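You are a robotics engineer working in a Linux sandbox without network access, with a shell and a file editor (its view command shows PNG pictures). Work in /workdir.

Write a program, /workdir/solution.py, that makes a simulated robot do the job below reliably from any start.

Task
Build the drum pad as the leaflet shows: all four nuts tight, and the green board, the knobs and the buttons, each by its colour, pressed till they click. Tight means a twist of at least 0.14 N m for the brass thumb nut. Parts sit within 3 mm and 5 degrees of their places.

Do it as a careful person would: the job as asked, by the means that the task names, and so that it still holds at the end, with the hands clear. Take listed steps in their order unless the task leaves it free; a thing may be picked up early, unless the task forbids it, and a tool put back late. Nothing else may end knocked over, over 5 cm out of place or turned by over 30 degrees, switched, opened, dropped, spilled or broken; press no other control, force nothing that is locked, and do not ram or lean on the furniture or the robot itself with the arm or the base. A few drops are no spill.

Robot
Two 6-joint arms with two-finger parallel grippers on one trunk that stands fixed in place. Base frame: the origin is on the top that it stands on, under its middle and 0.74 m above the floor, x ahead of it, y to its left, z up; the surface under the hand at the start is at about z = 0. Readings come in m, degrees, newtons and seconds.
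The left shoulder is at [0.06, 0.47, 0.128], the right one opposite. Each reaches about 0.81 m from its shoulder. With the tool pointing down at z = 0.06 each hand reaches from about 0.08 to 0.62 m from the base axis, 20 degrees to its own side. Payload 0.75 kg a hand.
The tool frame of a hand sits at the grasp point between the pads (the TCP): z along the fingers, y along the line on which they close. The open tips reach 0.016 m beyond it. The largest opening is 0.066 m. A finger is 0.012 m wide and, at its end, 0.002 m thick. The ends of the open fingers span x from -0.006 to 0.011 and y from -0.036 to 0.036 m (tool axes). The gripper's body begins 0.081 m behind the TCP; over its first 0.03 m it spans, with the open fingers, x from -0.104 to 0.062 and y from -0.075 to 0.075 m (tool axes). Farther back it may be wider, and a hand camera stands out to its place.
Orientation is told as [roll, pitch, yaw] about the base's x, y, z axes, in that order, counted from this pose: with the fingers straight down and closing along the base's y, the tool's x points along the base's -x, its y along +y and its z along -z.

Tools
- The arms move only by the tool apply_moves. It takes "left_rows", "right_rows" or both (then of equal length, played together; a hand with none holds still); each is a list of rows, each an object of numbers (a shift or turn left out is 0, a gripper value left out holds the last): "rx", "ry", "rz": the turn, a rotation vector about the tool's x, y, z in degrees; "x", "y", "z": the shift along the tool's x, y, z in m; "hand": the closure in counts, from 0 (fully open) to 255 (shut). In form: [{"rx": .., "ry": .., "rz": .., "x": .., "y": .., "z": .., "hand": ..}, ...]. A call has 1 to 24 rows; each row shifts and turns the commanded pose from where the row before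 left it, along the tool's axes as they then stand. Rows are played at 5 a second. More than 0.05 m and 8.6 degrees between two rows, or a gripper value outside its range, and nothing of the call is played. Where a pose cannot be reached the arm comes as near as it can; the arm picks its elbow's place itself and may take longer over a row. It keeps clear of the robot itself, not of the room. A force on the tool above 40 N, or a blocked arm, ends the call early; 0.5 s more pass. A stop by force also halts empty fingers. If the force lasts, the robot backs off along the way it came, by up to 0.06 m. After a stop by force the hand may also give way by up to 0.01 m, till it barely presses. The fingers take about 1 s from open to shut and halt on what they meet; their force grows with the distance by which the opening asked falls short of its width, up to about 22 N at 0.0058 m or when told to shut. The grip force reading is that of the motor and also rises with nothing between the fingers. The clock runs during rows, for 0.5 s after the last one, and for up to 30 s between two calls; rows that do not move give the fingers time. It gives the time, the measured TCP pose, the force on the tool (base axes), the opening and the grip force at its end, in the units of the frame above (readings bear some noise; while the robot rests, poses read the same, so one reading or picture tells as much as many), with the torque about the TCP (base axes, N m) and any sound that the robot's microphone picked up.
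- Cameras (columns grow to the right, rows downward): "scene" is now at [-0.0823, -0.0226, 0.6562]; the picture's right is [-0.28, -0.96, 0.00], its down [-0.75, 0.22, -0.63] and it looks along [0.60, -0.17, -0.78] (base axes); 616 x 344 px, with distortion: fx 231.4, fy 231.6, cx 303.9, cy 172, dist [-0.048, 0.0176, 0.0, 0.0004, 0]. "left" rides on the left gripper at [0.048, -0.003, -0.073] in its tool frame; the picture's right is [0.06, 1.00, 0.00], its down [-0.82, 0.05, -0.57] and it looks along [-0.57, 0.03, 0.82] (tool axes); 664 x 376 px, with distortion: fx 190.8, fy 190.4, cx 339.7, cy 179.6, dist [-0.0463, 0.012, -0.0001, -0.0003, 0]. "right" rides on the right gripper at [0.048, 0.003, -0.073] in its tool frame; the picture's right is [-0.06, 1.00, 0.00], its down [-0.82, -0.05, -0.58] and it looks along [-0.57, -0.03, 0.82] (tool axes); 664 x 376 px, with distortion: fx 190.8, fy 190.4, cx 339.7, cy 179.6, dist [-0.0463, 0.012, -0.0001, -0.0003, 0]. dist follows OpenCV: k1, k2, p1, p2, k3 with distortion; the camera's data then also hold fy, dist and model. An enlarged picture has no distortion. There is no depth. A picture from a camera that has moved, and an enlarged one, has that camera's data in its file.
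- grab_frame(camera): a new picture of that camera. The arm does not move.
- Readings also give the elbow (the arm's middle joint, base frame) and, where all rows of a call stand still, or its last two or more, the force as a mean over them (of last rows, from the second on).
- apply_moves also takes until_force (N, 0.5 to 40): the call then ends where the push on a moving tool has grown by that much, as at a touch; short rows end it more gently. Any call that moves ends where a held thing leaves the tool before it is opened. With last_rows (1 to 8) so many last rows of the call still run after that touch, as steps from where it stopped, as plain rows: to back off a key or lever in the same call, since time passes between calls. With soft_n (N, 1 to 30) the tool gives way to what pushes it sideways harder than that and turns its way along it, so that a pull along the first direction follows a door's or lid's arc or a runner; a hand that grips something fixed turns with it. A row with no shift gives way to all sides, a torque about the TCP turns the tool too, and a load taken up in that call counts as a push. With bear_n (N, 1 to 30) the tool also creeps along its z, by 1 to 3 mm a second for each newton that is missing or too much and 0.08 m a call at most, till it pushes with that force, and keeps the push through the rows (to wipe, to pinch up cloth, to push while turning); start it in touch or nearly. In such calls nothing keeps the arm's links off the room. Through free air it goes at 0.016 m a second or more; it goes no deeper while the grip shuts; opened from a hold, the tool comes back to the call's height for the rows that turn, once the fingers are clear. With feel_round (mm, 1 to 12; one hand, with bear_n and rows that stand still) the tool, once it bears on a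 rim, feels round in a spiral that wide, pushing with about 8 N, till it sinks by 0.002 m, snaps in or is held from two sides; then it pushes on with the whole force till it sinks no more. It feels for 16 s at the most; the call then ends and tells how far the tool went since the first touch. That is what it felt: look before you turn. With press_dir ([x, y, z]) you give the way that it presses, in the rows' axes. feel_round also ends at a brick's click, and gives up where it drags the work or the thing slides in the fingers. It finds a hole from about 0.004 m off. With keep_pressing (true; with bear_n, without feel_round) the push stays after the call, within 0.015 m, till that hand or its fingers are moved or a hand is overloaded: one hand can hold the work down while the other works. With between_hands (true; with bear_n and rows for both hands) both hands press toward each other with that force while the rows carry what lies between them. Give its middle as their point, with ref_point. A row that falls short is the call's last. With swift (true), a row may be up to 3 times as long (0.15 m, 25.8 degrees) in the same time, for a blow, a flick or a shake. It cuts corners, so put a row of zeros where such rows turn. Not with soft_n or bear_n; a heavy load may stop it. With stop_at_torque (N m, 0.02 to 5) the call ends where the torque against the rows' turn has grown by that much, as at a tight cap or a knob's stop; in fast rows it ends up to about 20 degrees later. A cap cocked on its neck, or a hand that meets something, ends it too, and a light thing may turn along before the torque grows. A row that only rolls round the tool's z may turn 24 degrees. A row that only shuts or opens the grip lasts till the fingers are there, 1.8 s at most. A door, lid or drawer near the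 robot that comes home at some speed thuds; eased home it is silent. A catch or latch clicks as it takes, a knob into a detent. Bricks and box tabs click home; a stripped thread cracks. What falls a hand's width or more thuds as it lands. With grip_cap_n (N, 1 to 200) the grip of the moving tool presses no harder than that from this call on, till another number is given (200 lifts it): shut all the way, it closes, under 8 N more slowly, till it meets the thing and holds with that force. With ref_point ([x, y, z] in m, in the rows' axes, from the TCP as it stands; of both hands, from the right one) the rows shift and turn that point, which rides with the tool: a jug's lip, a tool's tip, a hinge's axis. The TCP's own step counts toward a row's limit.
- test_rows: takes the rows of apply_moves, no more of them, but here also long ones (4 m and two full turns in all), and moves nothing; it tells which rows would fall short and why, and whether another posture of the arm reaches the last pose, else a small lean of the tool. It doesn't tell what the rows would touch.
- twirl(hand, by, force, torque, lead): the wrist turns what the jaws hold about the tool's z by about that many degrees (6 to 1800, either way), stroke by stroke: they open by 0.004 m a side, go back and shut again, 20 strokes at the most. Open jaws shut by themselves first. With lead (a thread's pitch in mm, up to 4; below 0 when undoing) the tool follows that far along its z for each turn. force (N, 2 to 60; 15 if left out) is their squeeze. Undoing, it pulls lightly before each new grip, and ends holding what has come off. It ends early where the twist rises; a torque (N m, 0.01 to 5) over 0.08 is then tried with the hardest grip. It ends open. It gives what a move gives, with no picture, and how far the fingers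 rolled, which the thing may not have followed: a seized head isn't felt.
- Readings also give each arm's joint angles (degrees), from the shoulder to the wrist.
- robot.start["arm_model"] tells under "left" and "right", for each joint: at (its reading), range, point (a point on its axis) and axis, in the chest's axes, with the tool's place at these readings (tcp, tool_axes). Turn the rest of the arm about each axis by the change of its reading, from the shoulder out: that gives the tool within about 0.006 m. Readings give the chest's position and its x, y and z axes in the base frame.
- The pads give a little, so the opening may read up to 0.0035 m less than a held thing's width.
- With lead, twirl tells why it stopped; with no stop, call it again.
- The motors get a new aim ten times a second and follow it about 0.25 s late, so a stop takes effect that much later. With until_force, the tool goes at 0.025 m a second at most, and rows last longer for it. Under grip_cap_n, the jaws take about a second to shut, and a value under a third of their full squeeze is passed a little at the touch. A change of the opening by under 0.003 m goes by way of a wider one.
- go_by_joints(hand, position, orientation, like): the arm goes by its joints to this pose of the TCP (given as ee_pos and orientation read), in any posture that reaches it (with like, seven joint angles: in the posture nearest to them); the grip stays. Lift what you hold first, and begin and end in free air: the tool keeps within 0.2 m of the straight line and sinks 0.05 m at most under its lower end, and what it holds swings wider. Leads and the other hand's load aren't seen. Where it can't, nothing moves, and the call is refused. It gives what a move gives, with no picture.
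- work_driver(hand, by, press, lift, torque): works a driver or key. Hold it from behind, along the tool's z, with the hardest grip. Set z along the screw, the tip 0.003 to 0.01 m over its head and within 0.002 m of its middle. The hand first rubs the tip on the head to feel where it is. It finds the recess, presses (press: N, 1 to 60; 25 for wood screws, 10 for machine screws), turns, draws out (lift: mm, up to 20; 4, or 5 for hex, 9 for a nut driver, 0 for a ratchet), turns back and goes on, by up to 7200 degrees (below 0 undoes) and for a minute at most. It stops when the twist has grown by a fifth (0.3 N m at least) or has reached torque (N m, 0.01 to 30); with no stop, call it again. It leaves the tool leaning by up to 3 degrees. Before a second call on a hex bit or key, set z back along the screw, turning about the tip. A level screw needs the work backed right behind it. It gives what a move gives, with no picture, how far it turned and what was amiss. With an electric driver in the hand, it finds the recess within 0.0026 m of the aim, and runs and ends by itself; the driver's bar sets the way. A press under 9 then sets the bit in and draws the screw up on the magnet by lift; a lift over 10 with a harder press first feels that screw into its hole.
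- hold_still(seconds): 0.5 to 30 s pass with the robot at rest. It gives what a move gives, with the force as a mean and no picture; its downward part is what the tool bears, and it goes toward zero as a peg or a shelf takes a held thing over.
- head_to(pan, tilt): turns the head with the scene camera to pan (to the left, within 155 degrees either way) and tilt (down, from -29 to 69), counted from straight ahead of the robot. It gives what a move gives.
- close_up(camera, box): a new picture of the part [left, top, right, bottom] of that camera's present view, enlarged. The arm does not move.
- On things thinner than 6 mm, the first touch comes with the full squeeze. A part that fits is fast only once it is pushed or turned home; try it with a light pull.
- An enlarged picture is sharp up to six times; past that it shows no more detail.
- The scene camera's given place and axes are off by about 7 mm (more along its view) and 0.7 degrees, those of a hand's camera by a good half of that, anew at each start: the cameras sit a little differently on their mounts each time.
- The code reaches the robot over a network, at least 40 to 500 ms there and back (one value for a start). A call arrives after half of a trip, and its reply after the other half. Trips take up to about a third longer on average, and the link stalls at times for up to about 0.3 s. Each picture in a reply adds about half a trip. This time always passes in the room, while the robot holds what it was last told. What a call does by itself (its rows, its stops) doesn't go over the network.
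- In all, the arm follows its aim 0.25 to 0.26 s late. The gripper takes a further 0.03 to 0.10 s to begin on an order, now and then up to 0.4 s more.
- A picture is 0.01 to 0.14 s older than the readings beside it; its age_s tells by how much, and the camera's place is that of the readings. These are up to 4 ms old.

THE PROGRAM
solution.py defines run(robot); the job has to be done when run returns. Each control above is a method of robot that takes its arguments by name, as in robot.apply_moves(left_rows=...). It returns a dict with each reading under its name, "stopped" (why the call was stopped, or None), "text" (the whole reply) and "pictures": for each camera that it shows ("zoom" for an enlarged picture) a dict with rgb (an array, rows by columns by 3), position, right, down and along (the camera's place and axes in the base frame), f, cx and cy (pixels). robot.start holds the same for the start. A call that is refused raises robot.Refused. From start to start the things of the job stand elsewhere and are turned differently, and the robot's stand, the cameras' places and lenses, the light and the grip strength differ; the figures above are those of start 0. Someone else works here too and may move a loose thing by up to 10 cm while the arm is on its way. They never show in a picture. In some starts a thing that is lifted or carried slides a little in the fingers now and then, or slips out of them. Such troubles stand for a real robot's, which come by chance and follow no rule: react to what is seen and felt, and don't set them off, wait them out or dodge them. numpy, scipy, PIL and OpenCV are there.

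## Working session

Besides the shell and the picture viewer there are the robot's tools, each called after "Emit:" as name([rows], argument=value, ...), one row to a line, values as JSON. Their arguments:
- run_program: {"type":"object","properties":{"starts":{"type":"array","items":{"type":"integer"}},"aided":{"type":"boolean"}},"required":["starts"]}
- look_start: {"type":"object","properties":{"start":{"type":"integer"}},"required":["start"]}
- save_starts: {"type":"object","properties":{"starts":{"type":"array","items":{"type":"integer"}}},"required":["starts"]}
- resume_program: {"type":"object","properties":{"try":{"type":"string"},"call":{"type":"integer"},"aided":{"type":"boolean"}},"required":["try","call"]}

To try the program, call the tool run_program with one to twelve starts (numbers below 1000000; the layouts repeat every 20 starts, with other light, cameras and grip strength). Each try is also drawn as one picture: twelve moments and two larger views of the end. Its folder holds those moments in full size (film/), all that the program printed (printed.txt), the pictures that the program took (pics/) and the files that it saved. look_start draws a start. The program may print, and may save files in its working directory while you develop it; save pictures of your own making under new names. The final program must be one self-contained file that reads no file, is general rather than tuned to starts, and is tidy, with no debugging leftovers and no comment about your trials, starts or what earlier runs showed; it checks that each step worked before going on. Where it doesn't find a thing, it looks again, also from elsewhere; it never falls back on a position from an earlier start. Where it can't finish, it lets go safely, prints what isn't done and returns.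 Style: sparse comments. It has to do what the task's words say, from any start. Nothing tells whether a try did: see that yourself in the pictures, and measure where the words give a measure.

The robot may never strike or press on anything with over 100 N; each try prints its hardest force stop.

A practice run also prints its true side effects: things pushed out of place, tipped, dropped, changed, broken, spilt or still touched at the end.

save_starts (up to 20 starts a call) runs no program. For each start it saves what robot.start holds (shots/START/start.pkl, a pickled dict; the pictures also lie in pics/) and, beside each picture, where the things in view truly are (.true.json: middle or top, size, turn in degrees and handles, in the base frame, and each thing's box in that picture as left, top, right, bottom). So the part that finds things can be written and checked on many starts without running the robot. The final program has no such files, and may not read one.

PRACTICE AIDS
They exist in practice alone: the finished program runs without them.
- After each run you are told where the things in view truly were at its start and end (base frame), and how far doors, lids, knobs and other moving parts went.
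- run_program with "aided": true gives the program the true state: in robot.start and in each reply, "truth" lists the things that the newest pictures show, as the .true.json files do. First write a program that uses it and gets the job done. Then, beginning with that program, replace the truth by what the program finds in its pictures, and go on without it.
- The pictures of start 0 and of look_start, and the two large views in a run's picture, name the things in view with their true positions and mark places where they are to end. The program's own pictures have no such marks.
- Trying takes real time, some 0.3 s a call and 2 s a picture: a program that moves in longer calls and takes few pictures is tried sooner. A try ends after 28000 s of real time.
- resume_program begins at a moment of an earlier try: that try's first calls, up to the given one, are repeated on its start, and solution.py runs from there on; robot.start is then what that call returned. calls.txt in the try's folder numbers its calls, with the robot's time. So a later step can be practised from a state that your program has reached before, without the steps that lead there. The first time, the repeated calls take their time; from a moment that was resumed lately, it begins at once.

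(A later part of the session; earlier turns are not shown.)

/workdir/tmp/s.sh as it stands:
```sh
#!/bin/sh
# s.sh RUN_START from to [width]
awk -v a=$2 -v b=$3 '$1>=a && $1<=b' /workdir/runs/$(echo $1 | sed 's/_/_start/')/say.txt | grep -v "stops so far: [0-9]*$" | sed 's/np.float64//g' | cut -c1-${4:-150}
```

```bash
cd /workdir; tmp/s.sh 029_173 280 345 170 | grep -v creep; echo ------; tmp/s.sh 029_177 515 585 170 | grep -v creep; echo -----; tmp/s.sh 029_173 560 612 170 | grep -v creep
```

```text
280 432 twists [18.3 21.3 26.2 16.3 9.7 4.2 26.1 21.0] 0.61
282 436 case 0.84 [-0.1 0.1 0.0 0.0 -0.0 0.0] 0.97 [-0.6 -0.0 0.0 0.0 -0.0 -0.0]
282 436 ===== front left nut 0
282 436 grip nut 2.18 ('left', 0, 10, (-0.0), (0.0), 0.012) [-72.5 25.2 102.1 -1.7 40.6 -3.9]
284 441 look left 2.00 0.75 80.13 [1.8 -0.3 -0.5 -0.0 0.2 0.0] True
285 441 note
285 441 examine nut 0.73 [-159.5 32.0 16.2] 0.14 ERR[0.5 -0.0 0.2] tilt 0/0 foot 9 True
285 441 grip nut 0.08 ('left', 0, 10, (-0.0), (0.0), 0.012) [-72.7 24.8 101.9 -2.2 41.8 -3.6]
289 449 closed 20.80 [-0.0 -0.5 0.6 0.7 0.5 0.2]
291 451 hold 0.78 0.80 [0.2 0.1 0.3 -0.3 -0.6 0.1] [3.6 0.0 12.8] 20.80 ERR[-0.1 0.5 0.3] tilt 0/0 foot 48
291 451 way in 0.01 [-57.2 18.9 98.5 -2.3 52.6 -6.1]
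293 454 look left 1.58 0.80 170.11 [-0.1 -0.1 -0.2 0.0 0.0 -0.0] True
294 454 hold 0.74 0.75 [-0.4 -0.0 0.5 -0.0 -0.3 0.0] [3.3 -0.0 13.3] 20.80 ERR[-0.2 0.2 -0.7] tilt 0/1 foot 80
300 462 aimed [0.2 0.5 5.1 0.7 0.3 0.0] ERR[-0.4 0.4 0.1] tilt 0/2 foot 67
301 464   at [1.1 -1.4 3.6] 1.15 [-1.9 3.9 3.4]
302 466   at [2.8 -4.1 1.6] -2.50 [1.4 -3.5 9.1]
305 469 seated 0.20 0.34 [3.8 -1.4 4.9 20.0 1.1 0.2] ERR[-3.7 7.4 4.6] tilt 20/90 foot 54
305 469 TROUBLE the front left nut isn't in its place
305 469 ===== front left nut 1
309 476 case 0.84 [0.0 -0.0 0.0 0.0 -0.0 0.0] 0.97 [-0.6 0.0 0.0 0.0 -0.0 -0.0]
315 476 note nut 0.50 [-9. 43. 63.] 13,
315 476 grip nut 2.14 ('left', 0, 15, (0.0), (0.0), 0.012) [-52.3 33.2 78.0 -5.9 63.2 -26.3]
317 488 look left 1.59 0.90 286.63 [-0.2 0.1 -0.6 -0.1 -0.1 -0.0] True
318 488 note
318 488 examine nut 0.01 [-9.1 42.7 63.1] 13.15 ERR[48.9 -31.3 -5.9] tilt 13/90 foot 54 True
318 488 grip nut 1.02 ('left', 0, 15, (0.0), (0.0), 0.012) [-76.7 36.5 83.3 -1.6 44.6 -4.0]
320 495 look left 1.74 0.88 61.70 [1.9 -0.4 -0.2 -0.1 0.2 0.1] True
321 495 note
321 495 examine nut 0.75 [-164.5 -60.8 16.3] 0.14 ERR[0.5 0.2 0.3] tilt 0/0 foot 9 True
321 495 grip nut 0.07 ('left', 0, 15, (-0.0), (0.0), 0.012) [-76.4 36.3 84.3 -2.0 43.1 -3.7]
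324 503 closed 20.60 [0.6 -1.0 0.5 0.4 -0.0 -0.0]
326 505 hold 0.80 0.82 [-0.2 0.1 0.4 -0.0 -0.7 0.0] [3.9 0.1 12.6] 20.60 ERR[0.8 0.0 0.3] tilt 0/0 foot 48
326 505 way in 0.01 [-56.6 16.2 103.0 -3.8 45.6 2.2]
328 508 look left 1.59 0.77 159.46 [0.1 -0.3 0.1 0.1 0.1 -0.0] True
329 508 hold 0.81 0.81 [-0.4 -0.0 0.7 0.1 -0.3 -0.0] [3.7 0.0 12.9] 20.60 ERR[0.4 0.3 0.1] tilt 0/1 foot 80
335 516 aimed [-0.7 0.3 4.9 -0.6 -0.6 -0.3] ERR[-0.3 0.4 -3.1] tilt 0/34 foot 64
336 518   at [1.1 -0.3 1.0] 1.15 [0.4 -3.3 7.0]
337 520   at [1.8 -1.0 -0.1] -2.50 [-2.3 4.1 14.2]
340 523 seated 0.41 0.59 [0.6 -0.4 4.2 -18.7 -6.2 1.0] ERR[-1.7 3.7 -0.2] tilt 19/44 foot 59
340 523 TROUBLE the front left nut isn't in its place
340 523 ===== front left nut 2
344 530 case 0.83 [0.1 -0.1 0.0 0.0 -0.0 -0.0] 0.97 [-0.5 -0.1 0.0 0.0 -0.0 -0.0]
------
516 855 look right 1.65 0.86 160.42 [-0.2 -0.1 -0.5 0.0 -0.0 0.1] True
517 855 hold 0.47 0.45 [-0.7 -0.1 1.4 -0.1 0.2 -0.0] [2.3 -0.1 13.4] 21.00 ERR[1.0 0.8 -1.7] tilt 0/4 foot 79
519 858 aimed [0.3 0.2 5.3 -0.1 0.1 -0.0] ERR[0.6 0.7 -0.6] tilt 0/4 foot 67
520 860   at [0.1 0.0 3.1] 1.15 [11.8 12.6 0.5]
521 861   at [0.0 -0.1 2.9] -2.50 [8.7 10.4 2.7]
523 863 look right 1.55 0.87 145.45 [-0.2 0.0 0.0 0.0 -0.1 0.1] True
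524 863 hold 0.48 0.48 [-0.6 0.1 1.2 -0.0 0.1 -0.0] [2.4 -0.1 13.3] 21.00 ERR[0.8 0.8 -1.6] tilt 0/4 foot 76
530 871 aimed [0.1 0.5 5.3 -0.2 0.1 0.3] ERR[0.4 1.1 -0.7] tilt 0/4 foot 67
531 873   at [-0.4 -0.1 3.1] 1.15 [8.9 9.9 4.7]
532 875   at [-0.4 -0.1 3.0] -2.50 [8.9 10.5 7.3]
534 877 look right 1.55 0.88 143.67 [0.1 0.0 0.2 -0.0 -0.1 0.0] True
535 877 hold 0.48 0.48 [-0.8 0.0 1.3 -0.1 0.1 -0.0] [2.2 -0.1 13.6] 20.70 ERR[0.6 0.8 -2.1] tilt 0/4 foot 77
540 884 aimed [1.1 -0.3 5.5 -0.3 0.3 0.1] ERR[0.4 0.3 -0.5] tilt 0/4 foot 68
541 886   at [0.6 0.5 2.8] 1.15 [6.5 6.7 0.5]
542 887   at [0.3 1.1 0.5] -2.50 [2.7 1.4 -0.1]
545 890 seated 0.53 0.58 [4.1 1.0 0.7 0.1 -15.9 0.2] ERR[1.5 0.5 0.5] tilt 15/0 foot 63
545 890 TROUBLE the back right nut isn't in its place
545 890 ===== back right nut 1
549 898 case 0.86 [0.0 -0.0 0.0 -0.0 -0.0 -0.0] 0.98 [-0.9 0.3 0.0 -0.0 -0.0 0.2]
555 898 note
555 898 grip nut 2.10 ('right', 0, 10, (0.0), (0.0), 0.012) [45.9 48.3 52.5 -3.4 68.1 20.3]
557 908 look right 1.55 0.90 193.61 [0.0 0.3 0.1 0.0 -0.1 0.0] True
558 908 note
558 908 examine nut 0.61 [67.1 -82.3 65.5] 16.47 ERR[2.1 1.7 -3.5] tilt 16/0 foot 63 True
558 908 grip nut 1.12 ('right', 0, 5, (-0.0), (0.2), 0.012) [47.1 38.5 71.3 -6.0 45.5 11.0]
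560 913 look right 1.56 0.90 216.43 [-0.1 -0.0 -0.2 0.1 -0.0 0.0] True
561 913 note
561 913 examine nut 0.63 [67.7 -82.0 64.5] 0.07 ERR[2.7 2.0 -4.5] tilt 0/0 foot 63 True
561 913 grip nut 0.54 ('right', 0, 15, (0.0), (0.0), 0.012) [45.8 42.6 63.1 -1.5 55.7 -0.9]
565 922 closed 20.70 [-0.6 0.5 0.2 -0.5 0.4 0.1]
567 924 hold 0.58 0.58 [2.2 -0.0 -5.5 -0.1 -0.7 0.0] [5.1 -0.1 6.7] 20.70 ERR[-0.2 0.6 -0.7] tilt 0/0 foot 98
567 924 way in 0.00 [45.9 42.8 62.5 -1.7 57.5 -0.3]
569 927 look right 1.54 0.92 172.53 [0.1 0.2 0.0 0.1 0.1 0.1] True
570 927 hold 0.60 0.61 [1.8 -0.2 -3.4 -0.1 -0.4 0.0] [4.9 -0.1 7.0] 20.70 ERR[0.1 1.1 0.3] tilt 0/0 foot 83
576 935 aimed [-0.4 0.0 5.4 -0.5 0.6 0.3] ERR[1.9 2.6 -2.6] tilt 0/2 foot 70
577 937   at [0.5 0.5 1.6] 1.15 [-4.1 -4.8 0.4]
578 939   at [0.9 1.0 0.6] -2.50 [4.0 6.3 6.0]
581 942 seated 0.04 0.07 [-2.6 1.9 -0.8 -0.7 2.3 -0.0] ERR[12.9 28.5 52.2] tilt 2/180 foot 9
581 942 TROUBLE the back right nut isn't in its place
581 942 ===== back right nut 2
585 950 case 0.86 [-0.1 -0.1 0.0 -0.0 -0.0 -0.1] 0.98 [-1.0 0.2 0.0 -0.0 -0.0 0.1]
-----
560 882 case 0.84 [-0.0 -0.0 0.0 0.0 -0.0 -0.0] 0.96 [-0.7 0.0 0.0 0.0 -0.0 -0.0]
566 882 note
567 882 note
569 892 look right 1.76 0.88 215.02 [-0.1 0.0 -0.1 0.0 0.1 -0.0] True
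569 892 note
572 902 look left 1.67 0.93 364.28 [-0.6 0.4 -0.1 0.0 -0.1 0.1] True
572 902 note
575 910 look right 1.79 0.99 51.70 [0.9 -0.4 0.7 0.0 -0.0 0.1] True
575 910 note
577 913 look right 1.73 0.92 72.20 [0.4 0.7 -0.8 -0.0 0.1 0.1] True
577 913 note
579 917 look right 1.84 0.86 51.30 [0.8 -0.5 0.2 -0.1 -0.1 -0.1] True
579 917 note nut 0.43 [ -51. -165.   26.] 102,
581 921 look right 1.62 0.78 240.98 [-0.1 0.9 -0.1 -0.0 -0.0 0.0] True
582 921 note
582 921 examine nut 0.41 [-58.3 -160.0 23.2] 28.93 ERR[6.7 -75.0 -40.8] tilt 28/0 foot 58 True
582 921 grip nut 2.46 ('right', 0, 0, (-0.0), (0.4), 0.012) [67.7 22.4 108.2 -34.3 34.0 54.4]
584 925 look right 1.65 0.78 120.33 [0.2 -0.0 0.4 -0.2 0.2 0.2] True
585 925 note
585 925 examine nut 0.44 [-47.3 -158.9 19.4] 90.08 ERR[17.7 -73.9 -44.6] tilt 90/0 foot 58 True
585 925 grip nut 16.74 ('right', 0, 60, (0.0), (10.9), 0.012) [73.4 30.8 99.4 -42.0 52.2 -107.2]
588 935 look right 1.76 0.95 99.96 [-0.0 0.1 -0.1 0.0 -0.1 0.0] True
589 935 note
589 935 examine nut 0.49 [-60.9 -168.3 26.9] 57.40 ERR[4.1 -83.3 -37.1] tilt 57/0 foot 58 True
589 935 grip nut 3.54 ('right', 0, 35, (0.0), (1.5), 0.012) [64.6 41.5 74.3 -10.3 81.0 -37.6]
591 942 look right 1.60 0.97 123.99 [0.5 0.0 -0.1 -0.0 0.0 0.1] True
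592 942 note
592 942 examine nut 0.46 [-61.5 -162.3 18.3] 34.78 ERR[3.5 -77.3 -45.7] tilt 34/0 foot 58 True
592 942 grip nut 2.95 ('right', 0, 20, (0.0), (0.1), 0.012) [55.9 22.2 106.3 9.1 33.5 123.9]
592 942 TROUBLE the nut can't be reached
592 942 ===== back right nut 1
596 952 case 0.84 [0.0 0.0 0.0 0.0 -0.0 0.0] 0.97 [-0.7 0.0 0.0 0.0 -0.0 -0.0]
602 952 note green button 0.63 [ -61. -165.   22.] 0, nut 0.50 [-49.  59.  66.] 92,
604 963 look left 1.55 0.86 324.47 [0.0 -0.2 -0.7 -0.1 -0.2 -0.0] True
605 963 note
605 963 examine nut 0.67 [-50.5 58.7 68.7] 90.28 ERR[0.5 -0.3 -0.3] tilt 90/93 foot 55 True
605 963 grip nut 15.00 ('left', 0, 60, (0.0), (10.9), 0.012) [-57.2 52.5 50.2 -2.5 106.3 -3.3]
607 969 look left 1.64 0.89 310.89 [-0.3 -0.0 -0.4 0.1 -0.1 -0.0] True
608 969 note
608 969 examine nut 0.51 [-50.0 59.0 63.7] 89.99 ERR[1.0 -0.0 -5.3] tilt 89/93 foot 55 True
608 969 grip nut 14.30 ('left', 0, 60, (0.0), (10.9), 0.012) [-56.5 52.4 50.8 -3.9 105.4 -5.7]
611 976 closed 20.40 [-0.2 0.3 -0.4 0.2 0.1 -0.2]
```

```bash
cd /workdir; tmp/s.sh 029_173 293 302 170; tmp/s.sh 029_173 328 338 170; echo -----; tmp/s.sh 029_172 1070 1145 150 | grep -v "creep\|note"; echo ----; tmp/s.sh 029_178 560 600 170 | grep -v creep
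```

```text
293 454 look left 1.58 0.80 170.11 [-0.1 -0.1 -0.2 0.0 0.0 -0.0] True
294 454 hold 0.74 0.75 [-0.4 -0.0 0.5 -0.0 -0.3 0.0] [3.3 -0.0 13.3] 20.80 ERR[-0.2 0.2 -0.7] tilt 0/1 foot 80
296 458   creep [0.3 1.0 -2.7] miss [-0.8 0.5 -1.1]
297 459   creep [0.8 -0.5 1.1] miss [0.7 -0.8 0.5]
298 461   creep [-0.7 0.8 -0.5] miss [-0.1 0.5 -0.2]
299 462   creep [0.1 -0.5 0.2] miss [0.2 0.5 -0.2]
300 462 aimed [0.2 0.5 5.1 0.7 0.3 0.0] ERR[-0.4 0.4 0.1] tilt 0/2 foot 67
301 464   creep [-0.2 -0.5 -4.0] miss [1.1 -1.4 2.4]
301 464   at [1.1 -1.4 3.6] 1.15 [-1.9 3.9 3.4]
302 466   creep [-1.1 1.4 -6.1] miss [2.8 -4.1 4.1]
302 466   at [2.8 -4.1 1.6] -2.50 [1.4 -3.5 9.1]
328 508 look left 1.59 0.77 159.46 [0.1 -0.3 0.1 0.1 0.1 -0.0] True
329 508 hold 0.81 0.81 [-0.4 -0.0 0.7 0.1 -0.3 -0.0] [3.7 0.0 12.9] 20.60 ERR[0.4 0.3 0.1] tilt 0/1 foot 80
331 512   creep [0.1 1.6 -6.5] miss [0.6 -1.9 4.2]
332 514   creep [-0.6 1.9 -4.2] miss [0.1 -0.7 0.6]
333 515   creep [-0.1 0.7 -0.6] miss [-0.0 -0.6 0.6]
334 516   creep [0.0 0.6 -0.6] miss [-0.7 0.3 -0.4]
335 516 aimed [-0.7 0.3 4.9 -0.6 -0.6 -0.3] ERR[-0.3 0.4 -3.1] tilt 0/34 foot 64
336 518   creep [0.7 -0.3 -3.7] miss [1.1 -0.3 -0.2]
336 518   at [1.1 -0.3 1.0] 1.15 [0.4 -3.3 7.0]
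337 520   creep [-1.1 0.3 -3.5] miss [1.8 -1.0 2.4]
337 520   at [1.8 -1.0 -0.1] -2.50 [-2.3 4.1 14.2]
-----
1070 1768 look right 1.56 0.77 56.68 [0.3 0.4 0.4 -0.1 0.2 -0.0] True
1071 1768 examine knob 0.76 [-15.8 -235.9 18.1] 0.13 ERR[0.2 0.1 0.1] tilt 0/0 foot 9 True
1071 1768 grip knob 0.11 ('right', 0, 15, (0.0), (0.0), 0.012) [46.1 20.8 108.4 -0.0 38.2 0.6]
1074 1775 closed 19.70 [0.0 -0.1 -0.7 -0.0 -0.0 0.1]
1076 1777 hold 0.43 0.45 [0.5 -0.0 0.1 -0.4 0.2 0.1] [3.2 -0.1 11.4] 19.70 ERR[0.0 0.6 0.7] tilt 0/0 foot 48
1076 1777 way in 0.01 [54.7 46.8 54.8 1.6 65.8 -7.2]
1078 1780 look right 1.54 0.97 103.11 [-0.4 0.2 -0.3 0.0 -0.1 0.1] True
1079 1780 hold 0.41 0.41 [0.1 0.0 -0.0 -0.3 0.1 0.1] [3.2 -0.1 11.6] 19.70 ERR[-0.7 0.1 0.3] tilt 0/0 foot 86
1082 1784 aimed [0.0 -0.2 13.0 0.0 -0.0 0.0] ERR[-0.5 0.5 -0.4] tilt 0/1 foot 73
1083 1786   at [0.1 -0.1 8.6] 7.50 [5.2 6.9 0.7]
1084 1787   at [0.4 0.3 2.7] 3.00 [3.9 4.9 0.7]
1087 1791 seated 0.59 0.25 [0.6 0.5 0.6 -0.0 0.2 -0.5] ERR[0.1 0.3 0.1] tilt 0/0 foot 61
1087 1791 ===== placed right knob
1089 1794 look right 1.54 0.96 83.51 [-0.3 0.1 0.1 -0.1 -0.1 0.1] True
1095 1803   press 0.98 [0.0 0.4 2.5] [-0.4 -0.2 0.2]
1096 1804   press 1.81 [-0.2 0.0 1.7] [3.6 5.2 2.1]
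1097 1806   press 2.80 [0.2 0.2 0.8] [2.4 3.4 2.3]
1098 1807   press 3.86 [0.3 0.3 0.7] [-2.5 -2.8 1.5]
1099 1808   press 4.46 [0.6 0.5 0.6] [-1.7 -1.7 4.2]
1100 1809   press 5.62 [1.0 1.3 0.5] [-0.9 -0.6 4.2]
1101 1810   press 6.08 [1.4 1.9 -0.5] [-0.1 1.7 3.9]
1102 1812 TROUBLE the right knob didn't click
1102 1812 ===== right knob 1
1106 1821 case 0.88 [0.1 0.1 0.0 0.0 -0.0 -0.0] 0.98 [-0.3 -0.0 0.0 0.0 -0.0 -0.2]
1112 1821 ===== placed right knob
1114 1829 look right 1.53 0.95 83.22 [-0.1 0.1 -0.1 0.0 0.0 0.1] True
1120 1838   press 0.98 [2.0 4.3 0.9] [-1.8 -3.2 -0.1]
1121 1840 TROUBLE the right knob didn't click
1121 1840 ===== right knob 2
1125 1848 case 0.88 [0.0 -0.0 0.0 0.0 -0.0 -0.0] 0.98 [-0.3 -0.0 0.0 0.0 -0.0 -0.2]
1131 1848 ===== placed right knob
1133 1856 look right 1.53 0.95 84.78 [-0.0 0.1 -0.1 -0.0 -0.0 0.1] True
1137 1863   press 0.98 [-0.2 0.7 1.3] [2.2 2.8 2.7]
1138 1864    > apply_moves heard: snap
1138 1864   press 2.92 [-0.1 0.0 -0.7] [3.5 5.5 6.6]
----
563 860   turn 315.80 twist 0.126 20.70 [0.5 -0.2 13.3] 157.64 TRUE[-65.0 -85.0 64.0] yaw 129 tilt 0
566 865 nut 0.54 [-64.8 -85.3 57.9] 0.12 ERR[0.2 -0.2 0.4] tilt 0/0 foot 58
571 873    > apply_moves stopped in row 6 (right hand): the torque grew by the amount asked; the commanded pose is now the measured one
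571 873 STOPPED stopped in row 6 (right hand): the torque grew by the amount asked; the commanded pose is now the measured one stopped in row 6 (right hand): the torque g
571 873   turn 316.23 twist -0.050 0.00 [-14.0 -1.4 14.4] -53.32 TRUE[-65.0 -85.0 64.0] yaw 109 tilt 0
575 876 nut 0.55 [-65.8 -85.0 58.3] 0.06 ERR[-0.8 -0.0 0.8] tilt 0/0 foot 58
575 876 TROUBLE the hand has drifted off the nut
575 876 ===== front right nut 1
579 884 case 0.86 [-0.1 0.0 0.0 -0.0 -0.0 -0.0] 0.97 [-1.1 0.3 0.0 -0.0 -0.0 0.3]
585 884 note nut 0.64 [-192.  -19.    5.] 3,
585 884 ===== placed front right nut
588 896 look right 1.58 0.93 133.13 [-0.0 0.0 -0.0 -0.1 -0.0 0.0] True
589 896 nut 0.60 [-65.0 -85.0 58.5] 0.04 ERR[-0.0 0.0 1.0] tilt 0/0 foot 58
593 902    > apply_moves stopped in row 2 (right hand): the torque grew by the amount asked; the commanded pose is now the measured one
593 902 STOPPED stopped in row 2 (right hand): the torque grew by the amount asked; the commanded pose is now the measured one stopped in row 2 (right hand): the torque g
593 902   turn 305.23 twist -0.077 19.00 [-6.1 -0.2 15.0] -144.41 TRUE[-65.0 -85.0 64.0] yaw 108 tilt 0
597 906 nut 0.51 [-65.8 -85.5 58.2] 0.05 ERR[-0.8 -0.5 0.7] tilt 0/0 foot 58
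```

```bash
cd /workdir; cat src/g_arm.py
```

```text
# ---------------------------------------------------------------- an arm

STIFFNESS = np.array([43.0, 265.0, 227.0, 78.0, 37.0, 10.4])
SAG = np.array([[0, 0, 0], [2.83, 1.83, 0.97], [0, 2.1, 0.15], [0, 0, 5.0], [0, 0, 2.0], [0, 0, 0]]) * DEG
WIDEST = 0.066
FINGER_BOX = [230, 110, 450, 235]
ERROR_SPREAD = np.r_[np.array([3, 1, 1, 3, 3, 3]) * DEG,
                     np.array([10, 10, 4]) * MM, np.full(3, DEG), np.full(3, 1.5 * MM), np.full(3, 0.3 * DEG)]


def closure(width):
    return float(np.clip(255 * (1 - width / WIDEST), 0, 255))


class Arm:
    """One arm. q is its joint angles as read, command the pose that the rows have led to.

    error holds the offsets of the joints, of the arm's foot and of the hand, as learnt from pictures.
    """

    def __init__(self, robot, side, bench):
        self.robot, self.side, self.bench = robot, side, bench
        self.link = Linkage(robot.start, side)
        self.lens = Picture(robot.start["pictures"][side])
        self.mount = inv(self.link.first_pose) @ self.lens.told
        self.error, self.doubt, self.sightings = np.zeros(18), np.diag(ERROR_SPREAD ** 2), []
        self.way, self.bias = np.zeros(6), np.zeros(6)
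        self.held, self.parked, self.calibrated = None, False, False
        self.random = np.random.default_rng(0)
        self.read(robot.start)
        self.lose_track()

    def read(self, reply):
        R = Rotation.from_euler("xyz", reply[self.side + "_orientation"], degrees=True).as_matrix() @ DOWN
        self.q = self.link.angles(frame(R, reply[self.side + "_ee_pos"]))
        self.width = reply[self.side + "_gripper_width"]
        self.force = np.array(reply[self.side + "_force"])
        self.twist = -float(R[:, 2] @ reply[self.side + "_ft_torque"])

    def call(self, control, **arguments):
        reply = self.bench.listen(getattr(self.robot, control)(**arguments))
        self.read(reply)
        return reply

    # Where the hand truly is.

    def foot(self):
        shoulder = frame(None, self.link.shoulder)
        return nudged(self.bench.base @ shoulder, self.error[6:12]) @ inv(shoulder)

    def true(self, q):
        return self.foot() @ self.link.pose(q + self.error[:6]) @ nudged(np.eye(4), self.error[12:])

    def solve(self, T):
        return self.link.angles(inv(self.foot()) @ T @ inv(nudged(np.eye(4), self.error[12:]))) - self.error[:6]

    def leeway(self, q):
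        """How far the joints are from their limits."""
        return float(np.minimum(q - self.link.LOW, self.link.HIGH - q).min())

    @property
    def pose(self):
        return self.true(self.q)

    @property
    def shoulder(self):
        return apply(self.foot(), self.link.shoulder)

    def bearing(self, point):
        d = point - self.shoulder
        return np.arctan2(d[1], d[0])

    def jacobian(self, q, point=(0, 0, 0)):
        return np.kron(np.eye(2), self.foot()[:3, :3]) @ self.link.jacobian(q + self.error[:6], point)

    def error_slopes(self, q):
        T = self.true(q)
        of_foot = np.eye(6)
        of_foot[:3, 3:] = np.cross(np.eye(3), T[:3, 3] - self.shoulder).T
        return np.hstack([self.jacobian(q), of_foot, np.kron(np.eye(2), T[:3, :3])])

    def pose_doubt(self):
        J = self.error_slopes(self.q)
        return J @ self.doubt @ J.T

    def learn(self, found):
        """Refits the error to all sightings, trusting those most that were made in a like posture."""
        self.sightings = (self.sightings + [(self.q, found)])[-50:]
        for _ in range(3 if len(self.sightings) < 8 else 2):
            H = np.diag(ERROR_SPREAD ** -2.0)
            b = -H @ self.error
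            for q, seen in self.sightings:
                apart = min(1.0, 0.25 + norm(q - self.q) / (25 * DEG))
                W = seen.info @ np.linalg.inv(np.eye(6) + np.linalg.inv(spread(0.7 * apart, 0.15 * apart)) @ seen.info)
                J, r = self.error_slopes(q), offset(seen.pose, self.true(q))
                W = W if seen is found else W / (1 + r @ W @ r / 30)
                H, b = H + J.T @ W @ J, b + J.T @ W @ r
            self.doubt = np.linalg.inv(H)
            self.error = self.error + self.doubt @ b

    # Pictures.

    def picture(self, box=None):
        if box is None:
            pic = Picture(self.bench.listen(self.robot.grab_frame(camera=self.side))["pictures"][self.side])
        else:
            pic = Picture(self.bench.listen(self.robot.close_up(camera=self.side, box=box))["pictures"]["zoom"])
        pic.cam, pic.height_doubt = self.pose @ self.mount, 0.4 * MM + 2 * np.sqrt(self.pose_doubt()[2, 2])
        mask = np.zeros((pic.h, pic.w), np.uint8)
        outline = np.array([(9.9, -0.6, 16), (16.5, 12.6, -14), (26, 150, -25), (-100, 150, -100),
                            (-40, 9, -95), (-12.1, 2.3, -14), (-2.3, -0.6, 16)]) * MM + EY * self.width / 2
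        for s in (1, -1):
            cv2.fillPoly(mask, [np.int32(pic.project(apply(inv(self.mount), outline * [1, s, 1])).round())], 1)
        pic.hidden = mask > 0
        note_picture(pic, self)  #dbg
        return pic

    def zoom(self, point, radius):
        return self.picture(self.lens.box_round(apply(inv(self.pose @ self.mount), point), radius))

    def find_fingers(self):
        """Measures how the camera sits on the hand."""
        pic = self.picture(FINGER_BOX)
        pic.hidden = None
        shape, prior = finger_shape(self.width), spread(3.5, 0.25)
        found = max((fit([(pic, np.eye(4))], shape, self.mount, prior, [30, 24, 16, 10, 6, 4, 2, 2], True,
                         shifted(self.mount, np.array([x, y, 0]) * MM)) for x in (-4, 1, 6) for y in (-4, 0, 4)),
                    key=lambda f: f.count)
        say("fingers", self.side, found.share, offset(found.pose, self.mount) / U6, offset(inv(self.link.pose(self.q)) @ pic.told, self.mount) / U6)  #dbg
        if found.share > 0.6:
            self.mount = found.pose
        return found.share > 0.6

    def look(self):
        """A whole picture, from which the arm also takes its bearings."""
        pic = self.picture()
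        self.carry_along()
        T, shape = self.pose, self.bench.sight()
        doubt = self.pose_doubt() + np.linalg.inv(spread(1.0, 0.25))
        blur = pic.f[0] * np.sqrt(np.diag(doubt)[:3].max() / 0.15 ** 2 + np.diag(doubt)[3:].max())
        guesses, reaches = [T], [4, 3, 2, 1.5]
        if blur > 3:
            guesses += [nudged(T, d) for d in self.random.multivariate_normal(np.zeros(6), 1.5 * doubt, int(min(30 * blur ** 2, 5000)))]
            guesses = [guesses[i] for i in likely_views(pic, shape, [G @ self.mount for G in guesses], 7 if blur > 6 else 2)]
            reaches = [10, 7, 5, 3, 2, 1.5]
        found = max((fit([(pic, self.mount)], shape, T, np.linalg.inv(4 * doubt), reaches, True, G) for G in guesses),
                    key=lambda f: f.count)
        pic.sure = found.share > 0.45 and found.count > (90 if blur > 6 else 25)
        say("look", self.side, blur, found.share, found.count, offset(found.pose, T) / U6, pic.sure)  #dbg
        if pic.sure:
            self.learn(found)
            pic.cam = self.pose @ self.mount
            self.carry_along()
        note_picture(pic, self, found)  #dbg
        return pic

    def carry_along(self):
        if self.held:
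            self.held.pose = self.pose @ self.held.in_hand

    # Moving. Each joint rests anywhere within a band of friction round its command.

    def slack(self, q):
        """The middle and the half width of the band by which the command leads each joint."""
        T, axes, origins = self.link.chain(q)
        ends = np.array([origins[1], origins[2], origins[3], T[:3, 3]])
        levers = np.cross(axes[:, None], np.diff(ends, axis=0))[..., 2]
        middle = (levers * SAG).sum(1)
        return middle, np.array([0.22, 0.16, 0.43, 0.08, 0.12, 0.16]) * DEG + np.abs(middle) * [0, 0.49, 0, 0, 0, 0]

    def lose_track(self):
        """After a move that the robot steered itself, the command is only roughly known."""
        self.command, self.tracked = self.link.pose(self.q + self.slack(self.q)[0]), False
        self.bias = np.zeros(6)

    def play(self, commands, width=None, rest=1, **options):
        """Leads the command through the given poses. Returns the last reply."""
        rows = []
        for T in commands:
            d, begin = offset(T, self.command), self.command
            rolls = norm(d[:3]) + norm(np.cross(d[3:], T[:3, 2])) < 1e-9
            pieces = int(max(norm(d[:3]) / 0.0495, norm(d[3:]) / ((23.9 if rolls else 8.5) * DEG))) + 1
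            for k in range(1, pieces + 1):
                goal = nudged(begin, d * k / pieces)
                step, self.command = inv(self.command) @ goal, goal
                numbers = np.r_[step[:3, 3], rotvec(step[:3, :3]) / DEG].round(6)
                rows.append(dict(zip(("x", "y", "z", "rx", "ry", "rz"), numbers.tolist())))
        rows += [{"x": 0.0} for _ in range(rest)]
        if width is not None:
            rows[0]["hand"] = closure(width)
        for k in range(0, len(rows), 24):
            reply = self.call("apply_moves", **{self.side + "_rows": rows[k:k + 24]}, **options)
            if reply["stopped"] or "out of reach" in reply["text"]:
                say("STOPPED", reply["stopped"], extra(reply))  #dbg
                self.lose_track()
                break
        note_move(self, reply)  #dbg
        self.carry_along()
        if self.held and (self.width < 0.008 or "left the tool" in reply["text"]):
            lost, self.held = self.held, None
            self.bench.forget(lost)
            raise Trouble("the %s slipped out" % lost.kind.name)
        return reply

    def follow(self, path, width=None, rest=1):
        """Takes the joints along a path, with the command ahead of them by what friction takes."""
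        commands, last = [], self.q
        for q in path:
            self.way = np.where(np.abs(q - last) > 0.03 * DEG, np.sign(q - last), self.way)
            middle, half = self.slack(q)
            commands.append(self.link.pose(q + middle + half * self.way))
            last = q
        if self.play(commands, width, rest)["stopped"]:
            raise Trouble("the %s arm met something" % self.side)
        self.bias = last - self.q
        note_follow(self, last)  #dbg

    def slide(self, *poses, pace=0.012, width=None, rest=1):
        """Moves the hand in straight lines."""
        path = []
        for begin, T in zip((self.pose, *poses), poses):
            d = offset(T, begin)
            n = int(max(norm(d[:3]) / pace, norm(d[3:]) / (6 * DEG))) + 1
            path += [self.solve(nudged(begin, d * t)) for t in np.r_[0.1, 1:n + 1][bool(path):] / n]
        self.follow([q for q in path if self.leeway(q) > -3 * DEG] or [self.q], width, rest)

    def creep(self, goal, point=(0, 0, 0), pace=0.003, free=True):
        """Takes a point of the tool to a goal close by. Rows that only shift are followed most exactly."""
        middle, half = self.slack(self.q)
        J, q, command, commands = self.jacobian(self.q, point), self.q, self.command, []
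        begin = apply(self.pose, point)
        n = int(norm(goal - begin) / pace) + 1
        for k in range(1, n + 1):
            told = self.link.angles(command)
            per_shift = np.linalg.inv(self.link.jacobian(told))[:, :3]
            lead, wanted = told - middle - self.bias - q, begin + (goal - begin) * k / n - apply(self.true(q), point)
            best = np.zeros(3)
            for size in np.array([10, 5, 2, 0.7, 0.2]) * MM:
                shifts = np.vstack([best, best + self.random.normal(0, size, (400, 3))])
                leads = lead + shifts @ per_shift.T
                miss = (leads - np.clip(leads, -half, half)) @ J[:3].T - wanted
                best = shifts[np.argmin(miss ** 2 @ [1, 1, 0.5] + 0.015 * MM * np.linalg.norm(shifts, axis=1))]
            if self.leeway(self.link.angles(shifted(command, best))) < -4 * DEG:
                break
            command = shifted(command, best)
            aim = self.link.angles(command) - middle - self.bias
            q = np.clip(q, aim - half, aim + half)
            commands.append(command)
        if self.play(commands, rest=2)["stopped"]:
            raise Trouble("the %s arm met something" % self.side)
        if free:
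            self.bias = self.bias + q - self.q
        say("  creep", (goal - begin) / MM, "miss", (apply(self.pose, point) - goal) / MM)  #dbg
        return apply(self.pose, point) - goal

    def settle(self, goal, point=(0, 0, 0), within=0.5 * MM, tries=4):
        for _ in range(tries):
            if norm((apply(self.pose, point) - goal) * [1, 1, 0.4]) < within:
                break
            self.creep(goal, point)

    def outline(self, width):
        points, berth = hand_points(width)
        if self.held:
            load = apply(self.held.in_hand, self.held.kind.corners)
            points, berth = np.vstack([points, load]), np.r_[berth, np.zeros(len(load))]
        return points, berth

    def clearance(self, poses, width, blocks):
        points, berth = self.outline(width)
        poses = np.array(poses)
        X = points @ poses[:, :3, :3].transpose(0, 2, 1) + poses[:, None, :3, 3]
        from_foot = np.linalg.norm(poses[:, :2, 3] - self.shoulder[:2], axis=1) - 0.16
        return np.minimum((distance(blocks, X) - berth).min(1), from_foot)

    def route(self, q, width):
        """A path to q that arches over, or draws back from, what is in the way."""
        blocks = self.bench.obstacles(self.held)
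        t = np.linspace(0, 1, 41)[:, None]
        straight, arch = self.q + (q - self.q) * (1 - np.cos(np.pi * t)) / 2, np.minimum(1.5 * np.sin(np.pi * t), 1)
        choices = []
        for up, back in ((0, 0), (3, 0), (6, 0), (10, 0), (6, 12), (6, -14), (16, 0), (12, 25), (24, 0), (24, 25)):
            path = straight + arch * np.array([0, -up - 0.6 * back, back, 0, up - 0.4 * back, 0]) * DEG
            path = np.clip(path, np.minimum(self.link.LOW, straight), np.maximum(self.link.HIGH, straight))
            poses = np.array([self.true(p) for p in path])
            room = self.clearance(poses, width, blocks)
            from_ends = [room[k] - MM + 0.3 * np.linalg.norm(poses[:, :2, 3] - poses[k, :2, 3], axis=1) for k in (0, -1)]
            lack = (np.minimum(np.minimum(*from_ends), 0.022) - room).max()
            choices.append((lack, path, poses))
            if lack <= 0:
                break
        lack, path, poses = min(choices, key=lambda c: c[0])
        if lack > 0.015:
            raise Trouble("the %s arm has no clear way" % self.side)
        steps = [offset(B, A) for A, B in zip(poses, poses[1:])]
        gone = np.cumsum([0] + [max(norm(d[:3]) / 0.042, norm(d[3:]) / (7.8 * DEG), 1e-6) for d in steps])
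        pace = np.r_[0.35, 0.7, np.ones(max(0, int(np.ceil(gone[-1] - 1.85)))), 0.6, 0.2]
        marks = np.cumsum(pace) / pace.sum() * gone[-1]
        return np.stack([np.interp(marks, gone, column) for column in path.T], 1)

    def regain_track(self):
        T = self.link.pose(np.maximum(self.q + self.slack(self.q)[0], self.link.LOW))
        angles = Rotation.from_matrix(T[:3, :3] @ DOWN).as_euler("xyz", degrees=True)
        try:
            self.call("go_by_joints", hand=self.side, position=T[:3, 3].tolist(), orientation=angles.tolist())
            self.command, self.tracked = T, True
        except self.robot.Refused as refusal:
            say("REFUSED", refusal)  #dbg
            self.lose_track()

    def travel(self, T, width=None):
        """Moves the hand through free air."""
        self.parked = False
        if not self.tracked:
            self.regain_track()
        self.follow(self.route(self.solve(T), max(self.width, width or 0)), width)

    def over(self, point, lean=0.0, turn=0.0):
        """The tool pose at a point that leans outward and is turned from the arm's bearing by so much."""
        return frame(turn_z(self.bearing(point) + turn) @ turn_y(np.pi - lean), point)

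    def view(self, point, height=0.06, lean=15):
        """Brings the hand over a point, leaning outward at least so much."""
        poses = [self.over(point + EZ * height, a * DEG) for a in range(lean, 50, 5)]
        poses = [T for T in poses if self.leeway(self.solve(T)) > 8 * DEG]
        if poses:
            self.travel(poses[0], WIDEST)
        return bool(poses)

    def calibrate(self):
        inward = -np.sign(self.link.shoulder[1])
        for x, y in ((-0.12, -0.15), (-0.2, -0.22), (0, -0.2)):
            self.travel(self.over(np.array([x, y * inward, 0.17])), WIDEST)
            if self.find_fingers():
                break
        for x, y, z, lean, turn in ((-30, -30, 150, 14, 0), (-50, -100, 120, 0, 50), (0, 0, 120, 30, 0), (-20, -110, 120, 0, -50),
                                    (-60, -80, 190, 10, 0), (-90, -40, 150, 5, 20), (-30, -90, 140, 10, -20)):
            if len(self.sightings) < 4:
                self.travel(self.over(np.array([x, y * inward, z]) * MM, lean * DEG, turn * inward * DEG))
                self.look()
        if len(self.sightings) < 2:
            raise Trouble("the %s hand's camera doesn't find the case" % self.side)
        self.calibrated = True

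    def park(self):
        if not self.parked:
            self.travel(self.over(apply(self.foot(), self.link.shoulder + [0.26, 0.07 * np.sign(self.link.shoulder[1]), 0.11])))
            self.parked = True

    def set_opening(self, width):
        self.play([], width)

    def let_go(self, spare=0.01):
        if self.held:
            self.held.in_hand = self.held = None
        self.set_opening(min(self.width + spare, WIDEST))

    def rise(self, height, width=None):
        """Lifts the hand, leaning it outward as far as the arm's length demands."""
        if not self.tracked:
            self.regain_track()
        T = shifted(self.pose, EZ * height)
        across = heading(self.bearing(T[:3, 3]) - np.pi / 2)
        poses = [nudged(T, np.r_[0, 0, 0, across * lean * DEG]) for lean in (0, 1, 2, 4, 7)]
        self.slide(next((P for P in poses if self.solve(P)[2] > self.link.LOW[2]), poses[-1]), width=width)

    def roll(self, angle, **options):
        n = int(abs(angle) / (23.8 * DEG)) + 1
        return self.play([self.command @ frame(turn_z(angle * k / n)) for k in range(1, n + 1)], rest=0, **options)

    def ease(self, depth, bearing):
        """Lets the joints rest, aiming lower by depth. If bearing, the shoulder's friction is taken up as well."""
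        middle, half = self.slack(self.q)
        lead = (bearing * half[1] - depth / self.jacobian(self.q)[2, 1]) * np.eye(6)[1]
        self.play([self.link.pose(self.q + middle + self.bias + lead)], rest=0)

    def press(self, point, top, most, stray):
        """Bears down on top with the shoulder, ever harder, until something is heard or the point strays."""
        middle, half = self.slack(self.q)
        lever, heard = -self.jacobian(self.q, point)[2], len(self.bench.sounds)
        lead = middle + self.bias + half * [0, 1, 0, 0, 0, 0]
        aim, force = self.q + lead, 0.0
        while force < most and len(self.bench.sounds) == heard and self.tracked:
            off = apply(self.pose, point) - top
            if max(norm(off[:2]), -off[2]) > stray:
                break
            aim[1] += (1.2 if force < 7 else 3) * MM / lever[1]
            force = max(0, (aim - lead - self.q)[1] * STIFFNESS[1] / lever[1])
            goal = self.link.pose(aim + force * lever / STIFFNESS * [0, 0, 1, 1, 1, 0])
            if off[2] < 2.2 * MM and most < 10:  # rows without a turn keep the wrist from jerking
                goal = shifted(self.command, apply(goal, -self.link.hand) - apply(self.command, -self.link.hand))
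            self.play([goal])
            say("  press", force, (apply(self.pose, point) - top) / MM, self.force)  #dbg
```

```bash
cd /workdir; cat src/j_wrench.py; tmp/s.sh 029_178 535 612 190 | grep -v creep; tmp/s.sh 029_172 1112 1122 150
```

```text
# ---------------------------------------------------------------- turning a thumb nut

TIGHT, WRIST_DRAG, SWING, NUT_GAP = 0.14, 0.07, 158 * DEG, 0.031
NUT_SEATED = (LID_LEVEL + PLATE_THICK) * MM


class Wrench:
    """Runs a nut down its stud and tightens it. twists are those read in tugs, less the wrist's own drag."""

    def __init__(self, arm, nut):
        self.arm, self.nut = arm, nut
        self.twists, self.limit = [], 0.06

    @property
    def gap(self):
        return self.nut.pose[2, 3] - NUT_SEATED

    def hold_point(self):
        return self.nut.pose[:3, 3] * [1, 1, 0] + EZ * (NUT_SEATED + max(0, self.gap) + 0.0085)

    def headroom(self):
        """How far over the plate the open fingertips stay when the wrist rolls."""
        T = self.arm.pose
        return apply(T, 0.016 * EZ)[2] - 0.02 * norm(T[:2, 2]) - NUT_SEATED

    def pose(self, height):
        """The most upright pose in reach, wound back for a stroke."""
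        for lean in np.arange(21) * DEG:
            T = self.arm.over(self.hold_point() + EZ * height, lean) @ frame(turn_z(-150 * DEG), -PAD[2] * EZ)
            if self.arm.solve(T)[2] > 20 * DEG:
                return T
        raise Trouble("the nut is out of reach")

    def measure(self):
        nut = self.nut
        pic = self.arm.zoom(nut.middle, 0.028)
        seen = near_pose(pic, NUT, [nut.pose], spread(3, 0.5), slack=0.014)
        say("nut", seen.merit, seen.pose[:3, 3] / MM, seen.tilt / DEG, versus(seen, pic))  #dbg
        if seen.merit < 0.3:
            raise Trouble("the nut isn't on its stud")
        nut.pose = frame(None, seen.pose[:3, 3])

    def take(self, off_axis):
        arm = self.arm
        if norm(apply(inv(arm.pose), self.hold_point())[:2] * [0.6, 1]) > 0.007:
            raise Trouble("the hand has drifted off the nut")
        arm.settle(self.hold_point(), (off_axis, 0, PAD[2]), 0.7 * MM, 3)
        arm.set_opening(0)
        if abs(arm.width - 0.021) > 0.002:
            raise Trouble("the fingers missed the nut")
        arm.ease(0.6 * MM, self.gap > 4 * MM)

    def turn(self, angle, **options):
        arm = self.arm
        stopped = arm.roll(angle, **options)["stopped"]
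        say("  turn", angle / DEG, "twist %.3f" % arm.twist, arm.width / MM, apply(inv(arm.pose), self.nut.middle) / MM, arm.q[5] / DEG, nut_truth(self.nut.middle * [1, 1, 0]))  #dbg
        return bool(stopped)

    def wind_back(self, to):
        arm = self.arm
        arm.set_opening(NUT_GAP)
        if not arm.tracked:
            arm.regain_track()
        for _ in range(3):
            if self.headroom() < 1.7 * MM:
                arm.creep(arm.pose[:3, 3] + EZ * (3.2 * MM - self.headroom()))
        arm.roll(to - arm.q[5])
        self.measure()

    def stroke(self):
        """One swing of the wrist. Tells whether the twist has risen."""
        self.take(0.8 * MM)
        return self.turn(SWING - self.arm.q[5], stop_at_torque=self.limit + 0.06 * (self.gap > 2 * MM)) or self.arm.twist > 0.15

    def tug(self):
        """Turns till the fingers slip, and tells whether the nut resists. It is taken off-centre, as it walks across them."""
        self.take(3.5 * MM)
        for _ in range(4):
            self.turn(9 * DEG)
            self.twists.append(self.arm.twist - WRIST_DRAG)
        return max(self.twists[-4:]) > 0.07

    def tight(self, margin):
        return self.gap < 2 * MM and sum(twist > TIGHT + margin for twist in self.twists) >= 3

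    def tighten(self):
        arm = self.arm
        arm.travel(self.pose(0.03), NUT_GAP + 0.004)
        arm.look()
        self.measure()
        arm.slide(self.pose(0.014), self.pose(0.002), pace=0.008, rest=2)
        resists, tugs = False, 0
        for _ in range(24):
            if resists:
                resists = self.tug()
                tugs, self.limit = tugs + resists, self.limit + 0.02
            else:
                resists = self.stroke()
            self.wind_back(-60 * DEG if resists else -SWING)
            if tugs >= 2 and self.tight(0.04) or tugs >= 6:
                break
        arm.rise(0.03)
        say("twists", np.array(self.twists) * 100, self.gap / MM)  #dbg
        if not self.tight(0):
            raise Trouble("the nut isn't tight")
537 812 nut 0.55 [-64.7 -85.1 60.8] 0.14 ERR[0.3 -0.1 0.3] tilt 0/0 foot 61
542 821   turn 315.25 twist 0.084 20.40 [0.5 0.1 14.1] 157.12 TRUE[-65.0 -85.0 67.0] yaw -17 tilt 0
545 826 nut 0.56 [-65.1 -84.9 60.1] 0.13 ERR[-0.1 0.1 -0.4] tilt 0/0 foot 60
549 835   turn 315.63 twist 0.127 21.00 [0.7 -0.3 13.6] 156.91 TRUE[-65.0 -85.0 66.0] yaw 28 tilt 0
552 839 nut 0.58 [-64.9 -84.6 59.6] 0.08 ERR[0.1 0.4 0.1] tilt 0/0 foot 59
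556 848   turn 315.51 twist 0.117 20.40 [0.6 -0.3 13.4] 157.12 TRUE[-65.0 -85.0 65.0] yaw 73 tilt 0
559 852 nut 0.58 [-64.9 -84.9 58.8] 0.14 ERR[0.1 0.1 0.3] tilt 0/0 foot 59
563 860   turn 315.80 twist 0.126 20.70 [0.5 -0.2 13.3] 157.64 TRUE[-65.0 -85.0 64.0] yaw 129 tilt 0
566 865 nut 0.54 [-64.8 -85.3 57.9] 0.12 ERR[0.2 -0.2 0.4] tilt 0/0 foot 58
571 873    > apply_moves stopped in row 6 (right hand): the torque grew by the amount asked; the commanded pose is now the measured one
571 873 STOPPED stopped in row 6 (right hand): the torque grew by the amount asked; the commanded pose is now the measured one stopped in row 6 (right hand): the torque grew by the amount as
571 873   turn 316.23 twist -0.050 0.00 [-14.0 -1.4 14.4] -53.32 TRUE[-65.0 -85.0 64.0] yaw 109 tilt 0
575 876 nut 0.55 [-65.8 -85.0 58.3] 0.06 ERR[-0.8 -0.0 0.8] tilt 0/0 foot 58
575 876 TROUBLE the hand has drifted off the nut
575 876 ===== front right nut 1
579 884 case 0.86 [-0.1 0.0 0.0 -0.0 -0.0 -0.0] 0.97 [-1.1 0.3 0.0 -0.0 -0.0 0.3]
585 884 note nut 0.64 [-192.  -19.    5.] 3,
585 884 ===== placed front right nut
588 896 look right 1.58 0.93 133.13 [-0.0 0.0 -0.0 -0.1 -0.0 0.0] True
589 896 nut 0.60 [-65.0 -85.0 58.5] 0.04 ERR[-0.0 0.0 1.0] tilt 0/0 foot 58
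593 902    > apply_moves stopped in row 2 (right hand): the torque grew by the amount asked; the commanded pose is now the measured one
593 902 STOPPED stopped in row 2 (right hand): the torque grew by the amount asked; the commanded pose is now the measured one stopped in row 2 (right hand): the torque grew by the amount as
593 902   turn 305.23 twist -0.077 19.00 [-6.1 -0.2 15.0] -144.41 TRUE[-65.0 -85.0 64.0] yaw 108 tilt 0
597 906 nut 0.51 [-65.8 -85.5 58.2] 0.05 ERR[-0.8 -0.5 0.7] tilt 0/0 foot 58
602 912   turn 9.00 twist 0.304 20.70 [4.1 0.0 14.0] -50.82 TRUE[-65.0 -85.0 64.0] yaw 108 tilt 0
603 913   turn 9.00 twist 0.247 21.00 [4.2 -0.1 14.0] -41.91 TRUE[-65.0 -85.0 64.0] yaw 108 tilt 0
604 914   turn 9.00 twist 0.192 20.70 [4.6 -0.2 14.0] -32.71 TRUE[-65.0 -85.0 64.0] yaw 108 tilt 0
605 915   turn 9.00 twist 0.324 20.70 [3.4 -0.3 14.0] -23.76 TRUE[-65.0 -85.0 64.0] yaw 108 tilt 0
608 917 nut 0.48 [-66.1 -85.3 58.2] 0.16 ERR[-1.1 -0.3 0.7] tilt 0/0 foot 58
1112 1821 note
1112 1821 ===== placed right knob
1114 1829 look right 1.53 0.95 83.22 [-0.1 0.1 -0.1 0.0 0.0 0.1] True
1116 1833   creep [0.1 -0.3 -3.3] miss [0.5 -0.5 0.7]
1117 1834   creep [-0.5 0.5 -0.7] miss [0.7 -0.7 1.0]
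1118 1836   creep [-0.7 0.7 -1.0] miss [0.9 -0.0 1.2]
1119 1837   creep [-0.9 0.0 -1.2] miss [-0.7 0.1 -2.1]
1120 1838   press 0.98 [2.0 4.3 0.9] [-1.8 -3.2 -0.1]
1121 1840 TROUBLE the right knob didn't click
1121 1840 ===== right knob 2
```

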